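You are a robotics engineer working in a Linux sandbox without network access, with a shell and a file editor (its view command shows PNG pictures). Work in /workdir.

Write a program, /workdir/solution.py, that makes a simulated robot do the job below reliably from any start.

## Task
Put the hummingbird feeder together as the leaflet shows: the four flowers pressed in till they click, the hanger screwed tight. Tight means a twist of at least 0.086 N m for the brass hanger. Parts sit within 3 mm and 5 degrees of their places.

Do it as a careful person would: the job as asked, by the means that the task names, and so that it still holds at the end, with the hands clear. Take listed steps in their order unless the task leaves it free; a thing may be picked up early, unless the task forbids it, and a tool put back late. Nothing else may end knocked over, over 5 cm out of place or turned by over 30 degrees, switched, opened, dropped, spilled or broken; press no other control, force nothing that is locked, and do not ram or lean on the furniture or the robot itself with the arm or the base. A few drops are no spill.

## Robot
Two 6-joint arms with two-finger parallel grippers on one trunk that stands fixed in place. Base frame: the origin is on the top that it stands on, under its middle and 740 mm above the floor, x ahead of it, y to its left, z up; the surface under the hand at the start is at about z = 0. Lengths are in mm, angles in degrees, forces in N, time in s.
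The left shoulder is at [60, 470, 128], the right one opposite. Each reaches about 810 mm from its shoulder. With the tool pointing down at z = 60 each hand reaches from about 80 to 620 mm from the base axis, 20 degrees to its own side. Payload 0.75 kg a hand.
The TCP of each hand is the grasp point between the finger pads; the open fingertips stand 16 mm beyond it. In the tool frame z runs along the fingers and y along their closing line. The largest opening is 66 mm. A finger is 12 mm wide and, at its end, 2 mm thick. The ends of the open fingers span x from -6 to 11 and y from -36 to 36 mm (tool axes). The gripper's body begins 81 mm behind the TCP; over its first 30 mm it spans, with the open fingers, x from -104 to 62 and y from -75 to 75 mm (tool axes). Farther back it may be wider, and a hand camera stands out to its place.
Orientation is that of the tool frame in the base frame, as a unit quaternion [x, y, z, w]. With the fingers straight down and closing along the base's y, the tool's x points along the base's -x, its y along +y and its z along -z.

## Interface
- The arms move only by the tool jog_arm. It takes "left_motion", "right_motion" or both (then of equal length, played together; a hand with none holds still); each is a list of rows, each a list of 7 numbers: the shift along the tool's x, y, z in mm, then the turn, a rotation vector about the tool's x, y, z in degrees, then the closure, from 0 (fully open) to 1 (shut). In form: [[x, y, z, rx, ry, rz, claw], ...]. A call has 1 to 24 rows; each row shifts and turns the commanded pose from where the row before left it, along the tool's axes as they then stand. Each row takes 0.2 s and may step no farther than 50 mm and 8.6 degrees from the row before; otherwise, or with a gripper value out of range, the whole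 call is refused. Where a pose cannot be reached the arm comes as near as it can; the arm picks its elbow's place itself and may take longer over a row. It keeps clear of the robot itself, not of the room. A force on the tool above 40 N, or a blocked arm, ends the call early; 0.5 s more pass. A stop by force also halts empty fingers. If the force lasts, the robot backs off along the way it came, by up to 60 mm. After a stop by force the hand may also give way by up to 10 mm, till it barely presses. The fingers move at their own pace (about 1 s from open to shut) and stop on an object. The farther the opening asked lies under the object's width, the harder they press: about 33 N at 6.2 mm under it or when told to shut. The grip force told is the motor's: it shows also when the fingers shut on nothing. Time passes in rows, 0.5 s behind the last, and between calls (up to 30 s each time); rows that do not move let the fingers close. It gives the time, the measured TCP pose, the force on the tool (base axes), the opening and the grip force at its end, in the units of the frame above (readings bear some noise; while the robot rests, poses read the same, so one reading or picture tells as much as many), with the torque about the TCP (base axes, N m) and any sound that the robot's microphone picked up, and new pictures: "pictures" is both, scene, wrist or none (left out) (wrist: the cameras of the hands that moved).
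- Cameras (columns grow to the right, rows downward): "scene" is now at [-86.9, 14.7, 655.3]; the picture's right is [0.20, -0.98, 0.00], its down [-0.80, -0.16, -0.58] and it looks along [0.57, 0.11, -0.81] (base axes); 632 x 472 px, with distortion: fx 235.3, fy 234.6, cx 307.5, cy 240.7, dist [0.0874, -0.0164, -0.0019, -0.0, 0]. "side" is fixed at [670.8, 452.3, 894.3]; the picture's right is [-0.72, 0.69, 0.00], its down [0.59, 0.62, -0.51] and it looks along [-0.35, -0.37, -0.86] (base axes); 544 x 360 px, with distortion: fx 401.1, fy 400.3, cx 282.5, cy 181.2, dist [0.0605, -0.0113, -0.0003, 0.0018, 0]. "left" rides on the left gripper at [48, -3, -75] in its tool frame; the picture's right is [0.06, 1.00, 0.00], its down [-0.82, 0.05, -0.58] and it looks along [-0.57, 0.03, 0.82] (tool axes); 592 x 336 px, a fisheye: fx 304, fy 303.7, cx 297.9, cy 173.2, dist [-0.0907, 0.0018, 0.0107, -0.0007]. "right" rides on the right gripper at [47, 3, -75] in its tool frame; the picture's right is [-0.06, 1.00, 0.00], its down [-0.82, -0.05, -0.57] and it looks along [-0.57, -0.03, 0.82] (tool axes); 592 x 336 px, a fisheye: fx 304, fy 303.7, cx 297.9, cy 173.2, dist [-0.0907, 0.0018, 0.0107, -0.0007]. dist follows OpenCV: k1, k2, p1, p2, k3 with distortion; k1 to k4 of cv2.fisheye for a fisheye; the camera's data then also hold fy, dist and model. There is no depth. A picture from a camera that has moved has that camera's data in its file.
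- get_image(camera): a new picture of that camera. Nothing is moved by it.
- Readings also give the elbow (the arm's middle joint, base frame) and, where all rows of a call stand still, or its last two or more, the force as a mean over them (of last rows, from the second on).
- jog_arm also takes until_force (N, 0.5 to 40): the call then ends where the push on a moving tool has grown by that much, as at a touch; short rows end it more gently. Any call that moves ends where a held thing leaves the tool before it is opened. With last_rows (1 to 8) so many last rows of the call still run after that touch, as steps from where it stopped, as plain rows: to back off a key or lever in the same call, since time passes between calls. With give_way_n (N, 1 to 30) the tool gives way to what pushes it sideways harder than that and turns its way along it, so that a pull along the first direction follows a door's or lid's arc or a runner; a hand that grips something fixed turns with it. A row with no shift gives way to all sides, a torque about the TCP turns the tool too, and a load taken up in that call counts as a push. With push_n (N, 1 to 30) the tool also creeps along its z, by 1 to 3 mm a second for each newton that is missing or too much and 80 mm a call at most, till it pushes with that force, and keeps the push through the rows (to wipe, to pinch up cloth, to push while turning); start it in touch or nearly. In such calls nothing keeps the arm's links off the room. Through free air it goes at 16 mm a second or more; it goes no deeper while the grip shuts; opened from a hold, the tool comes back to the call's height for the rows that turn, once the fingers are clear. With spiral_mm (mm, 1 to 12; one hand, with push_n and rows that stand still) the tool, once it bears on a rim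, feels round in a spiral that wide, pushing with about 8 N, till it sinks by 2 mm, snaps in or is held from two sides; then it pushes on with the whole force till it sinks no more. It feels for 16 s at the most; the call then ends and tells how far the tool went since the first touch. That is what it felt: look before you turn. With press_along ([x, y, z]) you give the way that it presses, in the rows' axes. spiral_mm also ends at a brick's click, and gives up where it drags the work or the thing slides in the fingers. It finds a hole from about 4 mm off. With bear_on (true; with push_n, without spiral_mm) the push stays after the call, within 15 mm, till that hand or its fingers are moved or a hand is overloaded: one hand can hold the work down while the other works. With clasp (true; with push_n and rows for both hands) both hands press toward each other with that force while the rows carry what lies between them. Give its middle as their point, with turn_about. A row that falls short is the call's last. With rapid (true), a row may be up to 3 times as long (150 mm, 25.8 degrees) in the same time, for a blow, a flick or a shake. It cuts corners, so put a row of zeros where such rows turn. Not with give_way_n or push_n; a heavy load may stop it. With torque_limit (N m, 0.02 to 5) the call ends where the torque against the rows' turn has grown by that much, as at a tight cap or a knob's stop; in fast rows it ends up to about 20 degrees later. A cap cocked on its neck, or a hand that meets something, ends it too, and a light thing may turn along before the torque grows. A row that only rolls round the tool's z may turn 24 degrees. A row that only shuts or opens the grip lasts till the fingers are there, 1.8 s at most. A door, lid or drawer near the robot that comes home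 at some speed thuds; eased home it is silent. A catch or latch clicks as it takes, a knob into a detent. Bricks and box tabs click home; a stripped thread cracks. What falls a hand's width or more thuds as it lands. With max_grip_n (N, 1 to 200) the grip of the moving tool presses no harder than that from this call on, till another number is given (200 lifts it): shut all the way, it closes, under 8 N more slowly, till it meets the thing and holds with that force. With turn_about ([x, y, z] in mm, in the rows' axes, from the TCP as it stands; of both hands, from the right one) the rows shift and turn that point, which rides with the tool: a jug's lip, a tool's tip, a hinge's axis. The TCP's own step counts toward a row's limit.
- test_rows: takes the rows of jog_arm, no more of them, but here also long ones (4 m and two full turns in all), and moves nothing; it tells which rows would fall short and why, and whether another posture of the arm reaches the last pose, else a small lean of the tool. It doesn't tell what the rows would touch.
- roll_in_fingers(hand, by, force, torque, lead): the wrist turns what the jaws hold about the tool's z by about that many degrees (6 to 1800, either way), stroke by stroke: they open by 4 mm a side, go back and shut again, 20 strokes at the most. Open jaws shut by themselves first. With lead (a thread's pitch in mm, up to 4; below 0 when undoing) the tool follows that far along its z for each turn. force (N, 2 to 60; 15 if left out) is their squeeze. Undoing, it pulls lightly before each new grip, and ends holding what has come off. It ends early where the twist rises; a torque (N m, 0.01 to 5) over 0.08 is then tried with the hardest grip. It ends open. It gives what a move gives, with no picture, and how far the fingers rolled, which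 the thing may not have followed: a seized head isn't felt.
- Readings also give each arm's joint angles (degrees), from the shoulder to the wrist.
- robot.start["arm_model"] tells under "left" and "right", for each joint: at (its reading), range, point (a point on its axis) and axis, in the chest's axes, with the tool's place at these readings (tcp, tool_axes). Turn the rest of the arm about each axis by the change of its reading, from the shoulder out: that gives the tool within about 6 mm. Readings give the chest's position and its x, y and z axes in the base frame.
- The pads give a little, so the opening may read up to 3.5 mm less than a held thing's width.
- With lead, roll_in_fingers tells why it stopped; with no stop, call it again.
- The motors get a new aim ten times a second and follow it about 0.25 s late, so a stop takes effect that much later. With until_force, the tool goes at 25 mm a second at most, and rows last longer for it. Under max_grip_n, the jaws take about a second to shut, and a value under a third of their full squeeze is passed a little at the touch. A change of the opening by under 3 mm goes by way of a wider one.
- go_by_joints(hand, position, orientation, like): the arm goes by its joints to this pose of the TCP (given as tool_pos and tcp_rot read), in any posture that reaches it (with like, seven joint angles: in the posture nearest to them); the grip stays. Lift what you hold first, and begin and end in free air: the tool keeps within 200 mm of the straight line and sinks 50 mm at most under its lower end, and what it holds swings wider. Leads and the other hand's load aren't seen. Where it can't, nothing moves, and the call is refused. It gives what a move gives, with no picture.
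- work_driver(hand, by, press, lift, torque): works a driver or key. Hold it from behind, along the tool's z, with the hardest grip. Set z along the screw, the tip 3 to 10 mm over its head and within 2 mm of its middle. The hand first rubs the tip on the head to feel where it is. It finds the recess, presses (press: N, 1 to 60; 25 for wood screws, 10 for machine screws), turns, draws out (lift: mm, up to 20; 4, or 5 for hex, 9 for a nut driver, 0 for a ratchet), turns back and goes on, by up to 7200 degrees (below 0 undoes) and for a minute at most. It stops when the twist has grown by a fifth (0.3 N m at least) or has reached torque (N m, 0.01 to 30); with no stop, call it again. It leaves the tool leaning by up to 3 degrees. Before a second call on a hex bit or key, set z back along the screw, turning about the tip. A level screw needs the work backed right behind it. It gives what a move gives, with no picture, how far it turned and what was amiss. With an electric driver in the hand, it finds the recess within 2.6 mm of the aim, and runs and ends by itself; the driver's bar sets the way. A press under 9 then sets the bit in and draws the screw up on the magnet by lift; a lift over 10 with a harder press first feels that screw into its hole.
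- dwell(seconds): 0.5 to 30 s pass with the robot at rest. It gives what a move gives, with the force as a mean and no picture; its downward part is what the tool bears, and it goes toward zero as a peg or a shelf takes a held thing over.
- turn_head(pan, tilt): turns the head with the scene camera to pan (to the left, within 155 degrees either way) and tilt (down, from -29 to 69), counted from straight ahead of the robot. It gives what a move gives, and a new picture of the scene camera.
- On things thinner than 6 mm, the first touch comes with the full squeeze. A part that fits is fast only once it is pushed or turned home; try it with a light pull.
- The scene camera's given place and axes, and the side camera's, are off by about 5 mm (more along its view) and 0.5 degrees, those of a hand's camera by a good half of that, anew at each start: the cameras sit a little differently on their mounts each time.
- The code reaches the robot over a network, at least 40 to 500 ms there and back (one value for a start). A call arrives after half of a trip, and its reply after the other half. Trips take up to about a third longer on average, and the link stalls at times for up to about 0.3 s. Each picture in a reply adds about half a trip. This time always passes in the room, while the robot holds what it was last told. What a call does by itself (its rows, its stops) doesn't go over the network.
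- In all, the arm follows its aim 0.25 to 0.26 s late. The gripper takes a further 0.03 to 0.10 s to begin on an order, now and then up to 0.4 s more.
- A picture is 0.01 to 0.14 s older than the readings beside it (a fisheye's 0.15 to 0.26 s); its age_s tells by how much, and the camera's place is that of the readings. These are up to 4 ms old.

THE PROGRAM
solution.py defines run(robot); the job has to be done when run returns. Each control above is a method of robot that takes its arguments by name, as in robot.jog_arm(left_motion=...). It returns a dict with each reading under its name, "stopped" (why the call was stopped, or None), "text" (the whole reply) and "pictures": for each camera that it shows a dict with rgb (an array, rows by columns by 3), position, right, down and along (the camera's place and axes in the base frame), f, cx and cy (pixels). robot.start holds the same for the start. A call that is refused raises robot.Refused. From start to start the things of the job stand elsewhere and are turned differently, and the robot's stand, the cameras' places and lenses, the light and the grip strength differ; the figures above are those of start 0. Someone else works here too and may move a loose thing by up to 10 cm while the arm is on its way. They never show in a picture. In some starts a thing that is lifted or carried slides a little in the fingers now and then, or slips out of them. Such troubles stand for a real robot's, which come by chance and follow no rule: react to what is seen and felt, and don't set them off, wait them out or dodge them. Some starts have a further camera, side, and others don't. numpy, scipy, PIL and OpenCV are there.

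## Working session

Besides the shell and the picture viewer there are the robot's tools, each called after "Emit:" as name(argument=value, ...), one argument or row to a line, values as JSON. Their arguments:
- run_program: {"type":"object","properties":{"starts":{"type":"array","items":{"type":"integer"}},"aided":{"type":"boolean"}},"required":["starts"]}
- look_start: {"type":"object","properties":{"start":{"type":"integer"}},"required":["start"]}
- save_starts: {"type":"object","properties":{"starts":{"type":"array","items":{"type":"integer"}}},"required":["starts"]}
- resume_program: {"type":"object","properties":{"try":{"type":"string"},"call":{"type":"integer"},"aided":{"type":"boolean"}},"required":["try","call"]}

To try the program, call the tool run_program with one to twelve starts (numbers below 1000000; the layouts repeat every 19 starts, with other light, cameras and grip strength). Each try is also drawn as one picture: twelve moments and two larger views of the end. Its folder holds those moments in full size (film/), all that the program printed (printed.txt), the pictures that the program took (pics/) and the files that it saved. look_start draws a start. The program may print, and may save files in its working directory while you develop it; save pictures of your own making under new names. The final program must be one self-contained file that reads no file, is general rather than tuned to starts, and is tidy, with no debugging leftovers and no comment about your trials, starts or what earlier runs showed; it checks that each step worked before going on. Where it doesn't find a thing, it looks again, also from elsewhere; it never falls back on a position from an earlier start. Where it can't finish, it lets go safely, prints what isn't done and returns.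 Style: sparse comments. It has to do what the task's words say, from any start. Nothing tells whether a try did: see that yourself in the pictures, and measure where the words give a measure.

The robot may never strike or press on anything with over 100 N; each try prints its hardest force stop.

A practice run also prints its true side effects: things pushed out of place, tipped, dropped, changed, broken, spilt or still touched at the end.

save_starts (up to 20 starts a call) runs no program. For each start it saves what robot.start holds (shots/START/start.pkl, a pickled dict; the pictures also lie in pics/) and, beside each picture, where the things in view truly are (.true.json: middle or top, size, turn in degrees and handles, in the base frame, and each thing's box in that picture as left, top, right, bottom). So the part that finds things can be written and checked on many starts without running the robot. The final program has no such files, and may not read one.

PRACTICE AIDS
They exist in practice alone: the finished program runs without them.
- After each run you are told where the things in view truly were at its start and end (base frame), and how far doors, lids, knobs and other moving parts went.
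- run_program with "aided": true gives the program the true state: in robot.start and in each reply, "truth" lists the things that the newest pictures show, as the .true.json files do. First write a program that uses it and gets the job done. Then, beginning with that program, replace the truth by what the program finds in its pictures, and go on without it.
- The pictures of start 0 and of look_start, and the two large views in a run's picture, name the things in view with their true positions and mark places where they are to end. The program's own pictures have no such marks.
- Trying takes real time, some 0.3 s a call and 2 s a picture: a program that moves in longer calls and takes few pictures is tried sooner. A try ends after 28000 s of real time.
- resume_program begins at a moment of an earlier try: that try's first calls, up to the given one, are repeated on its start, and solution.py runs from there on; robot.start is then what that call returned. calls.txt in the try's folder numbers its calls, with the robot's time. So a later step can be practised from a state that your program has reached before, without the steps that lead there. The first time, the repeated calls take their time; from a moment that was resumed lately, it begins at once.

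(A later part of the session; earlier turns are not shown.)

View /workdir/v/s.png

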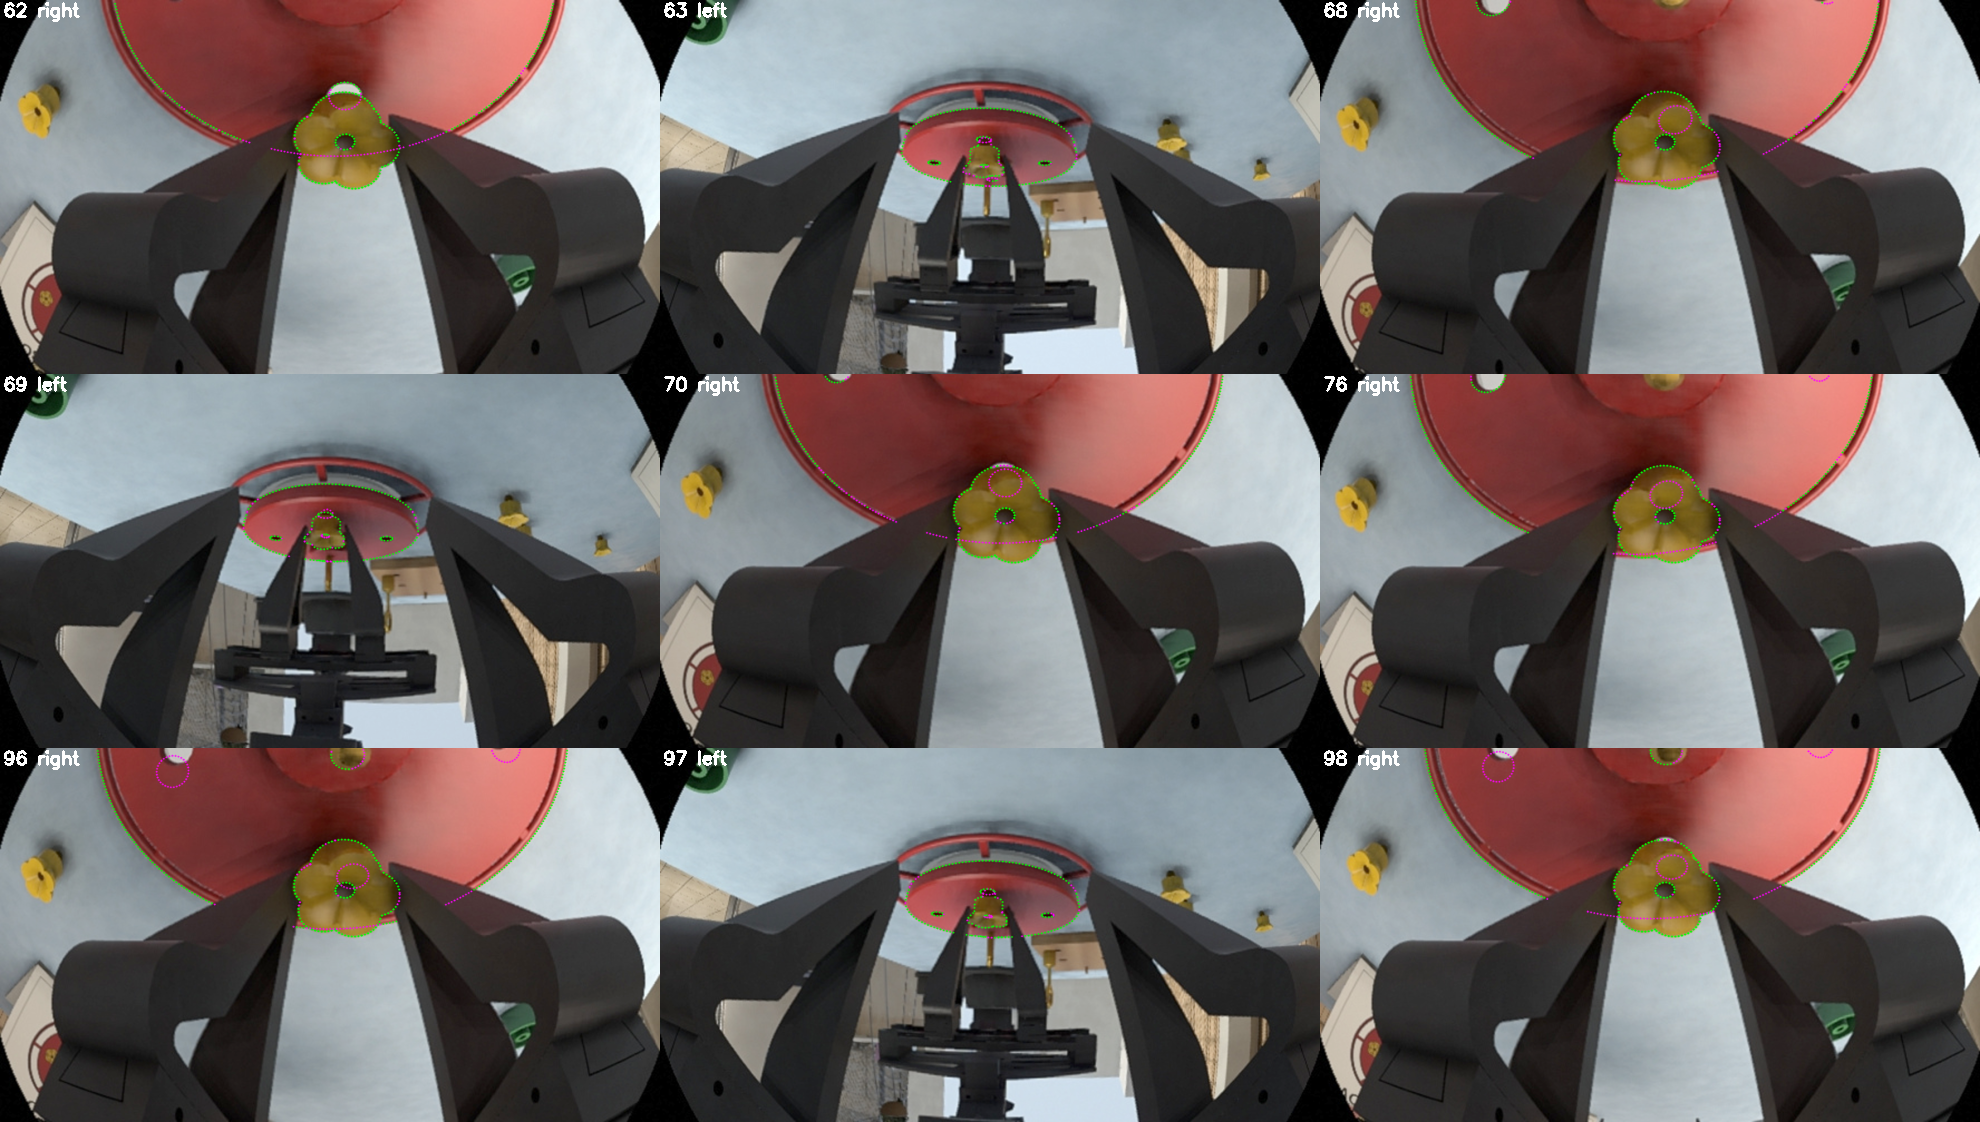

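```bash
cd /workdir && ls && wc -l src/*.py
```

```text
__pycache__
an1.py
build.sh
dev.py
exp
kin.py
lg.py
mock.py
mont.py
obs.pkl
old
pics
plot.py
runs
shots
show.py
shp.py
solution.py
src
start0
summ.py
t1.py
t10.py
t11.py
t12.py
t13.py
t14.py
t15.py
t16.py
t2.py
t3.py
t4.py
t5.py
t6.py
t7.py
t8.py
t9.py
v
  145 src/a_geom.py
  282 src/b_vision.py
  129 src/c_parts.py
  294 src/d_arm.py
  299 src/e_room.py
  102 src/f_plan.py
  379 src/g_job.py
 1630 total
```

```bash
cd /workdir && cat src/a_geom.py src/b_vision.py
```

```text
"""Assembles the hummingbird feeder: cover, four flowers, ant guard cup, brass hanger."""
import copy
from dataclasses import dataclass

import cv2
import numpy as np
from scipy import ndimage
from scipy.spatial import cKDTree
from scipy.spatial.transform import Rotation

EX, EY, UP = np.eye(3)
LEVEL = EX + EY
SKEW = np.cross(np.eye(3), np.eye(3)[:, None]).reshape(3, 9)


class Setback(Exception):
    """A step did not go as planned; the job looks round again and replans."""


# ---------------------------------------------------------------- geometry

def norm(v):
    return np.sqrt(np.square(v).sum(axis=-1))


def unit(v):
    return np.asarray(v, float) / (norm(v)[..., None] + 1e-30)


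def apply(R, v):
    return (R @ np.asarray(v, float)[..., None])[..., 0]


def transpose(R):
    return np.swapaxes(R, -1, -2)


def turn(axis, degrees):
    K = (unit(axis) @ SKEW).reshape(np.shape(axis)[:-1] + (3, 3))
    a = np.radians(degrees)[..., None, None]
    return np.eye(3) + np.sin(a) * K + (1 - np.cos(a)) * (K @ K)


def exp(rotvec):
    return turn(rotvec, np.degrees(norm(rotvec)))


def log(R):
    return Rotation.from_matrix(np.array(R)).as_rotvec()


def angle(a, b):
    return np.degrees(np.arccos(np.clip((unit(a) * unit(b)).sum(axis=-1), -1, 1)))


def swing(a, b):
    """The smallest rotation that takes direction a to direction b."""
    return turn(np.cross(a, unit(b) + [1e-9, 2e-9, 0]), angle(a, b))


def heading(v):
    return np.degrees(np.arctan2(v[..., 1], v[..., 0]))


def wrap(degrees, period=360):
    return (degrees + period / 2) % period - period / 2


def excess(value, limit=0):
    return np.maximum(value - limit, 0)


def combinations(*values):
    return [grid.ravel() for grid in np.meshgrid(*values, indexing='ij')]


class Pose:
    """A rigid pose, or a batch of them."""

    def __init__(self, p=(0, 0, 0), R=np.eye(3)):
        self.p, self.R = np.asarray(p, float), np.asarray(R, float)
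        if self.p.shape[:-1] != self.R.shape[:-2]:
            batch = np.broadcast_shapes(self.p.shape[:-1], self.R.shape[:-2])
            self.p, self.R = np.broadcast_to(self.p, batch + (3,)), np.broadcast_to(self.R, batch + (3, 3))

    def __len__(self):
        return len(self.p)

    def __getitem__(self, index):
        return Pose(self.p[index], self.R[index])

    def __mul__(self, other):
        return Pose(apply(self.R, other.p) + self.p, self.R @ other.R)

    def __call__(self, points):
        points = np.asarray(points, float)
        return points @ transpose(self.R) + (self.p[..., None, :] if points.ndim > 1 else self.p)

    def inv(self):
        return Pose(-apply(transpose(self.R), self.p), transpose(self.R))

    def shifted(self, by):
        return Pose(self.p + by, self.R)

    def backed(self, by):
        return self.shifted(-by * self.axis)

    def error_to(self, other):
        return np.concatenate([other.p - self.p, log(other.R @ transpose(self.R))], axis=-1)

    def moved(self, step):
        return Pose(self.p + step[..., :3], exp(step[..., 3:]) @ self.R)

    @property
    def axis(self):
        return self.R[..., 2]

    @property
    def yaw(self):
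        return heading(self.R[..., 0])

    @property
    def tilt(self):
        return angle(self.axis, UP)


def upright(p, yaw):
    return Pose(p, turn(UP, yaw))


def circle(r, z=0.0, n=48):
    a = np.arange(n) * 2 * np.pi / n
    return np.c_[r * np.cos(a), r * np.sin(a), np.full(n, z)]


def lathe(*profile, n=48):
    return np.vstack([circle(r, z, n) for r, z in profile])


def rod(a, b, n):
    return np.linspace(np.array(a, float), np.array(b, float), n)


def lattice(xs, ys, zs):
    return np.stack(combinations(xs, ys, zs), axis=-1).astype(float)


# ---------------------------------------------------------------- pictures

# Linear colour measures that fall off where a part of that colour ends.
CHANNELS = {'red': (1, -1, 0), 'green': (-0.5, 1, -0.5), 'yellow': (-0.3, 1, -0.85),
            'wood': (1, 0, -1), 'dark': (-0.2, -0.3, -0.5)}


def disc(size):
    return cv2.getStructuringElement(cv2.MORPH_ELLIPSE, (size, size))


def large_patches(mask, area):
    _, labels, stats, _ = cv2.connectedComponentsWithStats(np.uint8(mask))
    large = stats[:, cv2.CC_STAT_AREA] > area
    large[0] = False
    return np.uint8(large[labels])


class View:
    """A picture with its camera's pose, and a mask of the pixels that tell nothing."""

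    def __init__(self, picture):
        self.rgb = picture['rgb'].astype(np.float32)
        self.f = np.array([picture['f'], picture.get('fy', picture['f'])])
        self.centre = np.array([picture['cx'], picture['cy']])
        self.dist = np.r_[picture.get('dist', []), np.zeros(5)][:5]
        self.fisheye = picture.get('model') == 'fisheye'
        axes = np.array([picture['right'], picture['down'], picture['along']]).T
        self.pose = Pose(picture['position'], exp(log(axes)))
        self.light = float(np.percentile(self.rgb.max(axis=2), 80))
        top, low = self.rgb.max(axis=2), self.rgb.min(axis=2)
        dark = np.uint8((top < 0.42 * self.light) & (top - low < 0.06 * self.light + 0.12 * top))
        self.robot = large_patches(cv2.morphologyEx(dark, cv2.MORPH_OPEN, disc(3)), 1500) * np.uint8(255)
        self.hidden = np.zeros_like(self.robot)
        self.cache = {}

    def project(self, points):
        return self.pixels(self.pose.inv()(points))

    def pixels(self, rays):
        x, y, z = np.moveaxis(rays, -1, 0)
        k = self.dist
        if self.fisheye:
            r = np.hypot(x, y) + 1e-12
            t = np.minimum(np.arctan2(r, z), 1.6)
            s = t * np.polyval([k[3], k[2], k[1], k[0], 1], t * t) / r
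            return np.stack([x * s, y * s], -1) * self.f + self.centre
        z = np.maximum(z, 1e-3)
        x, y = x / z, y / z
        r2 = np.minimum(x * x + y * y, 3)
        s = np.polyval([k[4], k[1], k[0], 1], r2)
        return np.stack([x * s + 2 * k[2] * x * y + k[3] * (r2 + 2 * x * x),
                         y * s + 2 * k[3] * x * y + k[2] * (r2 + 2 * y * y)], -1) * self.f + self.centre

    def channel(self, colour):
        if colour not in self.cache:
            self.cache[colour] = self.rgb @ np.float32(CHANNELS[colour]) / self.light
        return self.cache[colour]

    def mask(self, colour):
        """255 where the picture has that colour; brass counts as yellow."""
        if (colour, 'mask') not in self.cache:
            r, g, b = np.moveaxis(np.log(cv2.GaussianBlur(self.rgb, (0, 0), 0.6) + 0.05 * self.light), -1, 0)
            if colour == 'red':
                thin = cv2.morphologyEx(r - g, cv2.MORPH_TOPHAT, disc(7))
                found = (r - g > 0.25 + 2 * np.maximum(g - b, (b - g) / 2)) | (thin > 0.13) & (r > g) & (g - b < 0.04)
            elif colour == 'green':
                found = (g - r > 0.15) & (g - b > 0.1)
            elif colour == 'yellow':
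                found = (g - b > 0.2) & (g - b > 1.6 * (r - g) + 0.15) & (r - g > -0.12)
            else:
                found = (r - b > 0.2) & (r - g > 0.05) & (g - b > 0.05)
            self.cache[colour, 'mask'] = np.uint8(found) * np.uint8(255)
        return self.cache[colour, 'mask']

    def distances(self, colour):
        """Each pixel's distance from the nearest border of that colour."""
        if (colour, 'distance') not in self.cache:
            border = cv2.morphologyEx(self.mask(colour), cv2.MORPH_GRADIENT, np.ones((2, 2)))
            self.cache[colour, 'distance'] = cv2.distanceTransform(~border, cv2.DIST_L2, 3)
        return self.cache[colour, 'distance']

    @staticmethod
    def sample(image, uv, outside=0):
        uv = np.float32(uv).reshape(len(uv), -1, 2)
        values = cv2.remap(image, uv, None, cv2.INTER_LINEAR, borderMode=cv2.BORDER_CONSTANT, borderValue=outside)
        return values[:, 0] if uv.shape[1] == 1 else values

    def shows(self, uv):
        return self.sample(self.hidden, uv, outside=255) == 0

    def silhouette(self, shape, pose, margin=0):
        mask = np.zeros_like(self.hidden)
        for hull in shape.solids:
            corners = cv2.convexHull(np.int32(np.clip(self.project(pose(hull)), -3000, 3000) * 8))
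            cv2.fillConvexPoly(mask, corners, 255, shift=3)
        for line, radius in shape.tubes:
            line = pose(line)
            width = 2 * radius * self.f[0] / norm(line - self.pose.p).mean()
            corners = np.int32(np.clip(self.project(line), -3000, 3000) * 8)
            cv2.polylines(mask, [corners], False, 255, int(np.clip(width, 1, 99)), shift=3)
        return cv2.dilate(mask, disc(2 * margin + 1))

    def overlap(self, shape, pose):
        """How well the model's silhouette and the patch of its colour cover each other, from 0 to 1."""
        model = self.silhouette(shape, pose) & ~self.hidden & ~self.robot
        patch = self.mask(shape.colour) & self.silhouette(shape, pose, 8) & ~self.hidden
        return np.count_nonzero(model & patch) / (np.count_nonzero(model | patch) + 1)

    def without(self, things, margin=2):
        """The same view with these (shape, pose) pairs masked out."""
        view = copy.copy(self)
        for shape, pose in things:
            view.hidden = view.hidden | self.silhouette(shape, pose, margin)
        return view

    def without_robot(self):
        view = copy.copy(self)
        view.hidden = self.hidden | cv2.dilate(self.robot, disc(5))
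        return view


class Shape:
    """A part's model: convex pieces and tubes give its outline, rims are round edges within it.

    A drum (radius, height) hides what lies behind it; an inset is a piece of another colour."""

    def __init__(self, colour, hulls=(), tubes=(), rims=(), drum=None, inset=None):
        self.colour, self.hulls, self.tubes, self.rims = colour, list(hulls), list(tubes), list(rims)
        self.drum, self.inset = drum, inset
        self.solids = self.hulls + (inset.hulls if inset else [])
        if drum:
            self.solids.append(lathe((drum[0], 0), drum))
        self.points = np.vstack(self.solids + [line for line, _ in self.tubes])
        self.middle = (self.points.min(axis=0) + self.points.max(axis=0)) / 2

    def edges(self, eye, step):
        """Edge points seen from the eye, about step radians apart, and their outward normals."""
        look = swing(UP, self.middle - eye)
        found, fences = [], []
        for hull in self.hulls:
            local = (hull - eye) @ look
            corners = hull[cv2.convexHull(np.float32(1e3 * local[:, :2] / local[:, 2:]), returnPoints=False)[:, 0]]
            after = np.roll(corners, -1, axis=0)
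            normals = np.cross(unit(after - eye), unit(corners - eye))
            ends = np.cumsum(norm(normals))
            at = np.arange(step / 2, ends[-1], step)
            k = np.searchsorted(ends, at)
            back = ((ends[k] - at) / norm(normals)[k])[:, None]
            fences.append(unit(normals))
            found.append((after[k] + back * (corners[k] - after[k]), fences[-1][k]))
        for line, radius in self.tubes:
            sights = unit(line - eye)
            side = unit(np.cross(np.gradient(line, axis=0), sights))
            walked = np.cumsum(norm(np.gradient(sights, axis=0))) // step
            spaced = np.diff(walked, prepend=-1) > 0
            found += [((line + radius * s)[spaced], s[spaced]) for s in (side, -side)]
        points, normals = (np.vstack(x) for x in zip(*found))
        beside = unit(unit(points - eye) + 0.15 * step * normals)
        free = np.ones(len(points), bool)
        for fence in fences:
            free &= (beside @ fence.T).max(axis=1) > 0
        for line, radius in self.tubes:
            free &= (beside @ unit(line - eye).T < np.cos(radius / norm(line - eye))).all(axis=1)
        if self.drum:
            sight = eye - points
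            top = np.clip((self.drum[1] - points[:, 2]) / np.maximum(sight[:, 2], 1e-6), 0, 1)
            nearest = np.clip(-(points * sight)[:, :2].sum(axis=1) / norm(sight[:, :2]) ** 2, 0, top)
            free &= (norm((points + nearest[:, None] * sight)[:, :2]) > self.drum[0]) | (top == 0)
        found = [(points[free], normals[free])]
        for x, y, z, radius, outward in self.rims:
            if eye[2] - z > 0.3 * norm(eye - [x, y, z]):
                radial = circle(1, n=max(10, int(2 * np.pi * radius / norm(eye - [x, y, z]) / step)))
                ring = [x, y, z] + radius * radial
                found.append((ring, outward * unit(np.cross(np.cross(UP, radial), eye - ring))))
        return tuple(np.vstack(x) for x in zip(*found))


def match_edges(view, shape, pose, reach):
    """Visible model edge points, their normals, and how many pixels off the picture has them (nan if nowhere)."""
    camera = pose.inv() * view.pose
    f = view.f[0]
    points, normals = shape.edges(camera.p, 3 / f)
    offsets = np.arange(-reach - 2.5, reach + 2.6, 0.5)
    if not len(points):
        return points, normals, np.zeros(0)
    uv = view.pixels((unit(points - camera.p)[:, None] + normals[:, None] * offsets[:, None] / f) @ camera.R)
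    blind = ~view.shows(uv)
    seen = ~blind[:, len(offsets) // 2 - 3:len(offsets) // 2 + 4].any(axis=1)
    profile = view.sample(view.channel(shape.colour), uv)
    drop = np.zeros_like(profile)
    drop[:, 2:-2] = profile[:, :-4] - profile[:, 4:]
    usable = ~ndimage.maximum_filter1d(blind, 7, axis=1) & (abs(offsets) <= reach)
    if shape.colour != 'dark':
        seen &= view.sample(view.robot, uv[:, len(offsets) // 2 - 3]) < 128
        coloured = view.sample(view.mask(shape.colour), uv) > 60
        usable &= np.roll(ndimage.maximum_filter1d(coloured, 7, axis=1), 2, axis=1)
    usable &= drop >= ndimage.maximum_filter1d(drop, 3, axis=1)
    best = np.argmax(drop * usable / (1 + (offsets / reach) ** 2), axis=1)
    rows = np.arange(len(best))
    near = np.clip(best[:, None] + np.arange(-3, 4), 0, len(offsets) - 1)
    weight = np.maximum(drop[rows[:, None], near] - 0.5 * drop[rows, best][:, None], 0) + 1e-9
    off = (weight * offsets[near]).sum(axis=1) / weight.sum(axis=1)
    off[~usable[rows, best] | (drop[rows, best] < 0.03)] = np.nan
    return points[seen], normals[seen], off[seen]


class Fit:
    """A fitted pose, with the number and the share of the model's edge points that the pictures bear out."""

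    def __init__(self, pose, share=0.0, count=0, info=None):
        self.pose, self.share, self.count, self.info = pose, share, count, info

    def good(self, share=0.55, count=20):
        return self.share >= share and self.count >= count

    def merit(self):
        return self.share * self.count

    def spread(self, view, kind):
        """Its covariance about the part's middle, allowing for edges that are all seen a little off."""
        sight = self.pose(kind.shape.middle) - view.pose.p
        blur = 0.2 * norm(sight) / view.f[0]
        floor = np.diag(np.square([blur] * 3 + [2 * blur / kind.radius] * 3))
        floor[:3, :3] += np.outer(sight, sight) * (blur / kind.radius) ** 2
        return np.linalg.inv(self.info + np.diag([1e-4] * 3 + [1] * 3)) + floor


def fit(views, shape, guess, reach=10, slack=15, tilt=6, spin=30, yaw=0):
    """Moves the model from the guess onto the views' edges.

    Reach is in pixels and slack in mm; tilt, spin (about its axis) and yaw (about the vertical) are in degrees."""
    freedoms = np.radians(np.vstack([tilt * np.eye(3), spin * guess.axis, yaw * UP]))
    prior = np.zeros((6, 6))
    prior[:3, :3] = np.diag(1 / np.square(np.ones(3) * slack))
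    prior[3:, 3:] = np.linalg.inv(freedoms.T @ freedoms)
    centre, back = Pose(shape.middle), Pose(-shape.middle)
    pose = start = guess * centre
    for span in [r for r in (24, 24, 16, 10, 10, 6, 4) if r <= reach] + [3, 2, 2]:
        rows = []
        for view in views:
            for piece in filter(None, (shape, shape.inset)):
                points, normals, off = match_edges(view, piece, pose * back, span)
                arms, normals = (points - shape.middle) @ pose.R.T, normals @ pose.R.T
                scale = view.f[0] / norm(arms + pose.p - view.pose.p)
                rows.append(np.c_[np.c_[normals, np.cross(arms, normals)] * scale[:, None], off])
        rows = np.vstack(rows)
        matched = rows[np.isfinite(rows[:, 6])]
        if len(matched) < 8:
            return Fit(guess)
        J, off = matched[:, :6], matched[:, 6]
        move, noise = np.zeros(6), max(0.5, span / 4)
        for scale in (2, 1, 0.7, 0.5):
            weight = 1 / (1 + ((off - J @ move) / (scale * span / 2.5)) ** 2) ** 2 / noise ** 2
            info = J.T @ (J * weight[:, None])
            move = np.linalg.solve(info + prior, J.T @ (weight * off) + prior @ pose.error_to(start))
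        pose = pose.moved(move)
    count = int((abs(off - J @ move) < 1).sum())
    return Fit(pose * back, count / len(rows), count, info)


def search(view, shape, guesses, radius, keep=3, **options):
    """The best fit from the likeliest of these guesses, each tried at level shifts up to that radius."""
    ranked = []
    for guess in guesses:
        eye = guess.inv()(view.pose.p)
        scale = norm(eye - shape.middle) / view.f[0]
        points = guess(shape.edges(eye, 3 / view.f[0])[0])
        points = points[::len(points) // 70 + 1]
        pitch = max(2.5 * scale, radius / 14)
        ticks = np.arange(-int(radius / pitch), int(radius / pitch) + 1) * pitch
        shifts = lattice(ticks, ticks, 0)
        shifts = shifts[norm(shifts) <= radius]
        uv = view.project(points + shifts[:, None])
        cost = np.minimum(view.sample(view.distances(shape.colour), uv) / (2 * pitch / scale), 1)
        cost = np.where(view.shows(uv), cost, 0.6).mean(axis=1) + 0.05 * norm(shifts) / (radius + 1)
        ranked.append((cost.min(), guess.shifted(shifts[np.argmin(cost)]), pitch / scale))
    ranked.sort(key=lambda entry: entry[0])
    fits = [fit([view], shape, guess, reach=max(6, 2.5 * pitch), **options) for _, guess, pitch in ranked[:keep]]
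    return max(fits, key=Fit.merit)
```

```bash
cd /workdir && cat src/c_parts.py
```

```text
# ---------------------------------------------------------------- parts

@dataclass(eq=False)
class Grip:
    """A way to pinch a part on its axis, with the closing line square to that axis."""
    height: float       # on the part's axis
    pinch: tuple        # where that point lies in the tool frame
    width: float
    opening: float
    leans: tuple        # least and greatest angle between the tool and the part's axis
    cost: float = 0
    yaw: float = None   # of the hand against the part, where the part is not round there


@dataclass(eq=False)
class Kind:
    name: str
    shape: Shape
    outline: list       # (radius, height) of discs that wrap it
    footprint: tuple    # radii between which it shows its colour from above
    marks: tuple        # heights at which it shows most of that colour
    period: float       # it looks the same when turned by this
    grips: list
    tilts: tuple = (0,)
    count: int = 1
    mouth: float = 0    # its height above the table where it first meets the feeder
    seat: float = 0     # and where it ends
    max_lean: float = 40

    def __post_init__(self):
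        self.radius = max(radius for radius, _ in self.outline)
        self.holds = [(grip, lean) for grip in self.grips for lean in range(grip.leans[0], grip.leans[1] + 1, 5)]

    def resting(self, point, tilt, yaw, spin=90):
        """Its pose with its middle over that point of a surface."""
        R = turn(UP, yaw) @ turn(EY, tilt) @ turn(UP, spin)
        return Pose(point - R @ self.shape.middle * LEVEL - min((self.shape.points @ R[2]).min(), 0) * UP, R)


@dataclass(eq=False)
class Thing:
    kind: Kind
    pose: Pose
    place: int = None   # its number in the calibration


PLATE_TOP, BOARD_TOP = 12.0, 16.0
BOARD_HALF = np.array([105.0, 65.0])
PORTS = circle(48, 0, 4)
PETAL = np.vstack([Pose([7.54, 0, 23.3], turn(EY, -5.3))(lathe((1, -0.67), (1, 0.67), n=32) * [7.22, 7.35, 1]),
                   circle(10.2, 18.2, 20)[[-2, -1, 0, 1, 2]], [[0, 0, 18.2], [0, 0, 22.25]]])
BOARD = Shape('wood', [lattice([-1, 1], [-1, 1], [0, 1]) * [*BOARD_HALF, BOARD_TOP]])

BASIN = Kind('basin',
             Shape('red', drum=(75, 32), inset=Shape('yellow', [lathe((2.61, 48), (2.61, 77), n=16)]),
                   tubes=[(circle(91.9, 12.5, 300), 2.45)]
                   + [(rod([76, 0, 12.5], [88, 0, 12.5], 8) @ turn(UP, 60 * k), 3.03) for k in range(6)]),
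             outline=[(70, 0), (95, 15), (75, 31), (5, 78)], footprint=(86, 98), marks=(12,), period=60,
             grips=[Grip(63, (3, 0, 8), 5.5, 30, (-15, 30))])
COVER = Kind('cover',
             Shape('red', [lathe((73.6, 0), (75, 10), (74.3, 11), n=120), lathe((16.75, 11), (16.75, 28.2))],
                   rims=[(0, 0, 28.2, 3.58, -1)] + [(x, y, PLATE_TOP, 5.25, -1) for x, y, _ in PORTS]),
             outline=[(75, 0), (75, PLATE_TOP), (17, 28)], footprint=(0, 70), marks=(12,), period=90,
             grips=[Grip(22, (3, 0, 9), 33, 56, (-15, 15))], mouth=68, seat=20)
FLOWER = Kind('flower',
              Shape('yellow', [lathe((2.6, 0), (4.44, 2.36), (4.73, 9.1), n=24), lathe((10.1, 9.1), (10.05, 19), n=32)]
                    + [PETAL @ turn(UP, 72 * k) for k in range(5)], rims=[(0, 0, 20.4, 2.7, -1)]),
              outline=[(5, 0), (10, 9), (15, 19), (15, 24)], footprint=(0, 11), marks=(16,), period=72,
              grips=[Grip(21.5, (3, 0, 8), 27, 46, (-90, 90)), Grip(21.5, (3.5, 0, 12.5), 27, 46, (-10, 10), cost=8),
                     Grip(12.5, (3.5, 0, 12.5), 20, 42, (105, 255))],
              tilts=(0, 74, 180), count=4, mouth=32, seat=23)
CUP = Kind('ant guard cup',
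           Shape('green', [lathe((20, 0), (23.8, 22))], rims=[(0, 0, 22, 20.5, -1), (0, 0, 22, 7.5, 1), (0, 0, 22, 3.45, -1)]),
           outline=[(21, 0), (24, 22)], footprint=(0, 20), marks=(14,), period=20,
           grips=[Grip(15, (3, 0, 9), 45, 66, (-180, 175))], tilts=(0, 80, 180), mouth=77, seat=48)
HANGER = Kind('hanger',
              Shape('yellow', [lathe((9.1, 0), (9.1, 20.9), (2.14, 25.2), n=32)],
                    [(circle(14.9, 0, 120)[:, [0, 2, 1]] + 66.1 * UP, 2.3), (rod([0, 0, 25.2], [0, 0, 51.2], 32), 2.14)]),
              outline=[(9, 0), (9, 25), (5, 42), (17, 66), (12, 83)], footprint=(0, 8), marks=(12, 66), period=180,
              grips=[Grip(66, (0, 0, -4), 4.7, 36, (-30, 30), yaw=0), Grip(35, (3.5, 0, 12), 4.3, 30, (-135, -45), yaw=90),
                     Grip(34, (3.5, 0, 12), 4.3, 30, (55, 135), yaw=90)],
              tilts=(0, 96), mouth=77, seat=70, max_lean=0)
STEPS = (COVER, FLOWER, CUP, HANGER)


def onto_ports(view, found):
    """The cover's fit, turned onto its ports if they show clearly somewhere else."""
    spins = np.arange(-45, 45, 1.5)
    centres = (found.pose * Pose(R=turn(UP, spins)))(PORTS + PLATE_TOP * UP).reshape(-1, 1, 3)
    inside, outside = (view.project(centres + circle(r, n=12) @ found.pose.R.T) for r in (3.5, 7))
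    step = np.clip(view.sample(view.channel('red'), outside) - view.sample(view.channel('red'), inside), -0.1, 0.1)
    clarity = (step * view.shows(inside) * view.shows(outside)).reshape(len(spins), -1).sum(axis=1)
    if clarity.max() < 0.5 + 1.3 * clarity[abs(spins) < 2].max():
        return found
    return fit([view], COVER.shape, found.pose * upright([0, 0, 0], spins[np.argmax(clarity)]), reach=4)


def locate(view, thing, radius, **options):
    """The thing's fit near where it was; if that is poor, the best one within that radius."""
    found = fit([view], thing.kind.shape, thing.pose, **options)
    if not found.good(0.8):
        found = max(found, search(view, thing.kind.shape, [thing.pose], radius, **options), key=Fit.merit)
    return onto_ports(view, found) if thing.kind is COVER else found


def recognise(view, kinds, point, supports):
    """The thing of one of these kinds that best explains the colour seen toward that point, if any does."""
    best, best_score = None, 0.25
    eye = view.pose.p
    for kind in kinds:
        big = kind.radius > 50
        for tilt, support in ((tilt, support) for tilt in kind.tilts for support in supports):
            spins = np.arange(0, kind.period, 22.5)
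            if tilt % 180:
                turns = zip(*combinations(np.arange(0, 360, 22.5), spins[::2] if kind is FLOWER else 90))
            else:
                turns = ((0, spin) for spin in spins)
            guesses = []
            for pose in (kind.resting(support * UP, tilt, yaw, spin) for yaw, spin in turns):
                for mark in pose(np.outer(kind.marks, UP)):
                    guesses.append(pose.shifted(eye + (point - eye) * (mark[2] - eye[2]) / (point[2] - eye[2]) - mark))
            found = search(view, kind.shape, guesses, 30 if big else 12, keep=10 if tilt % 180 else 3,
                           tilt=8 if big else 2, yaw=12, slack=(15, 15, 15 if big else 2))
            score = found.share * (1 if big else view.overlap(kind.shape, found.pose))
            if found.good(0.6, 30) and score > best_score:
                best, best_score = (kind, onto_ports(view, found) if kind is COVER else found), score
    return best
```

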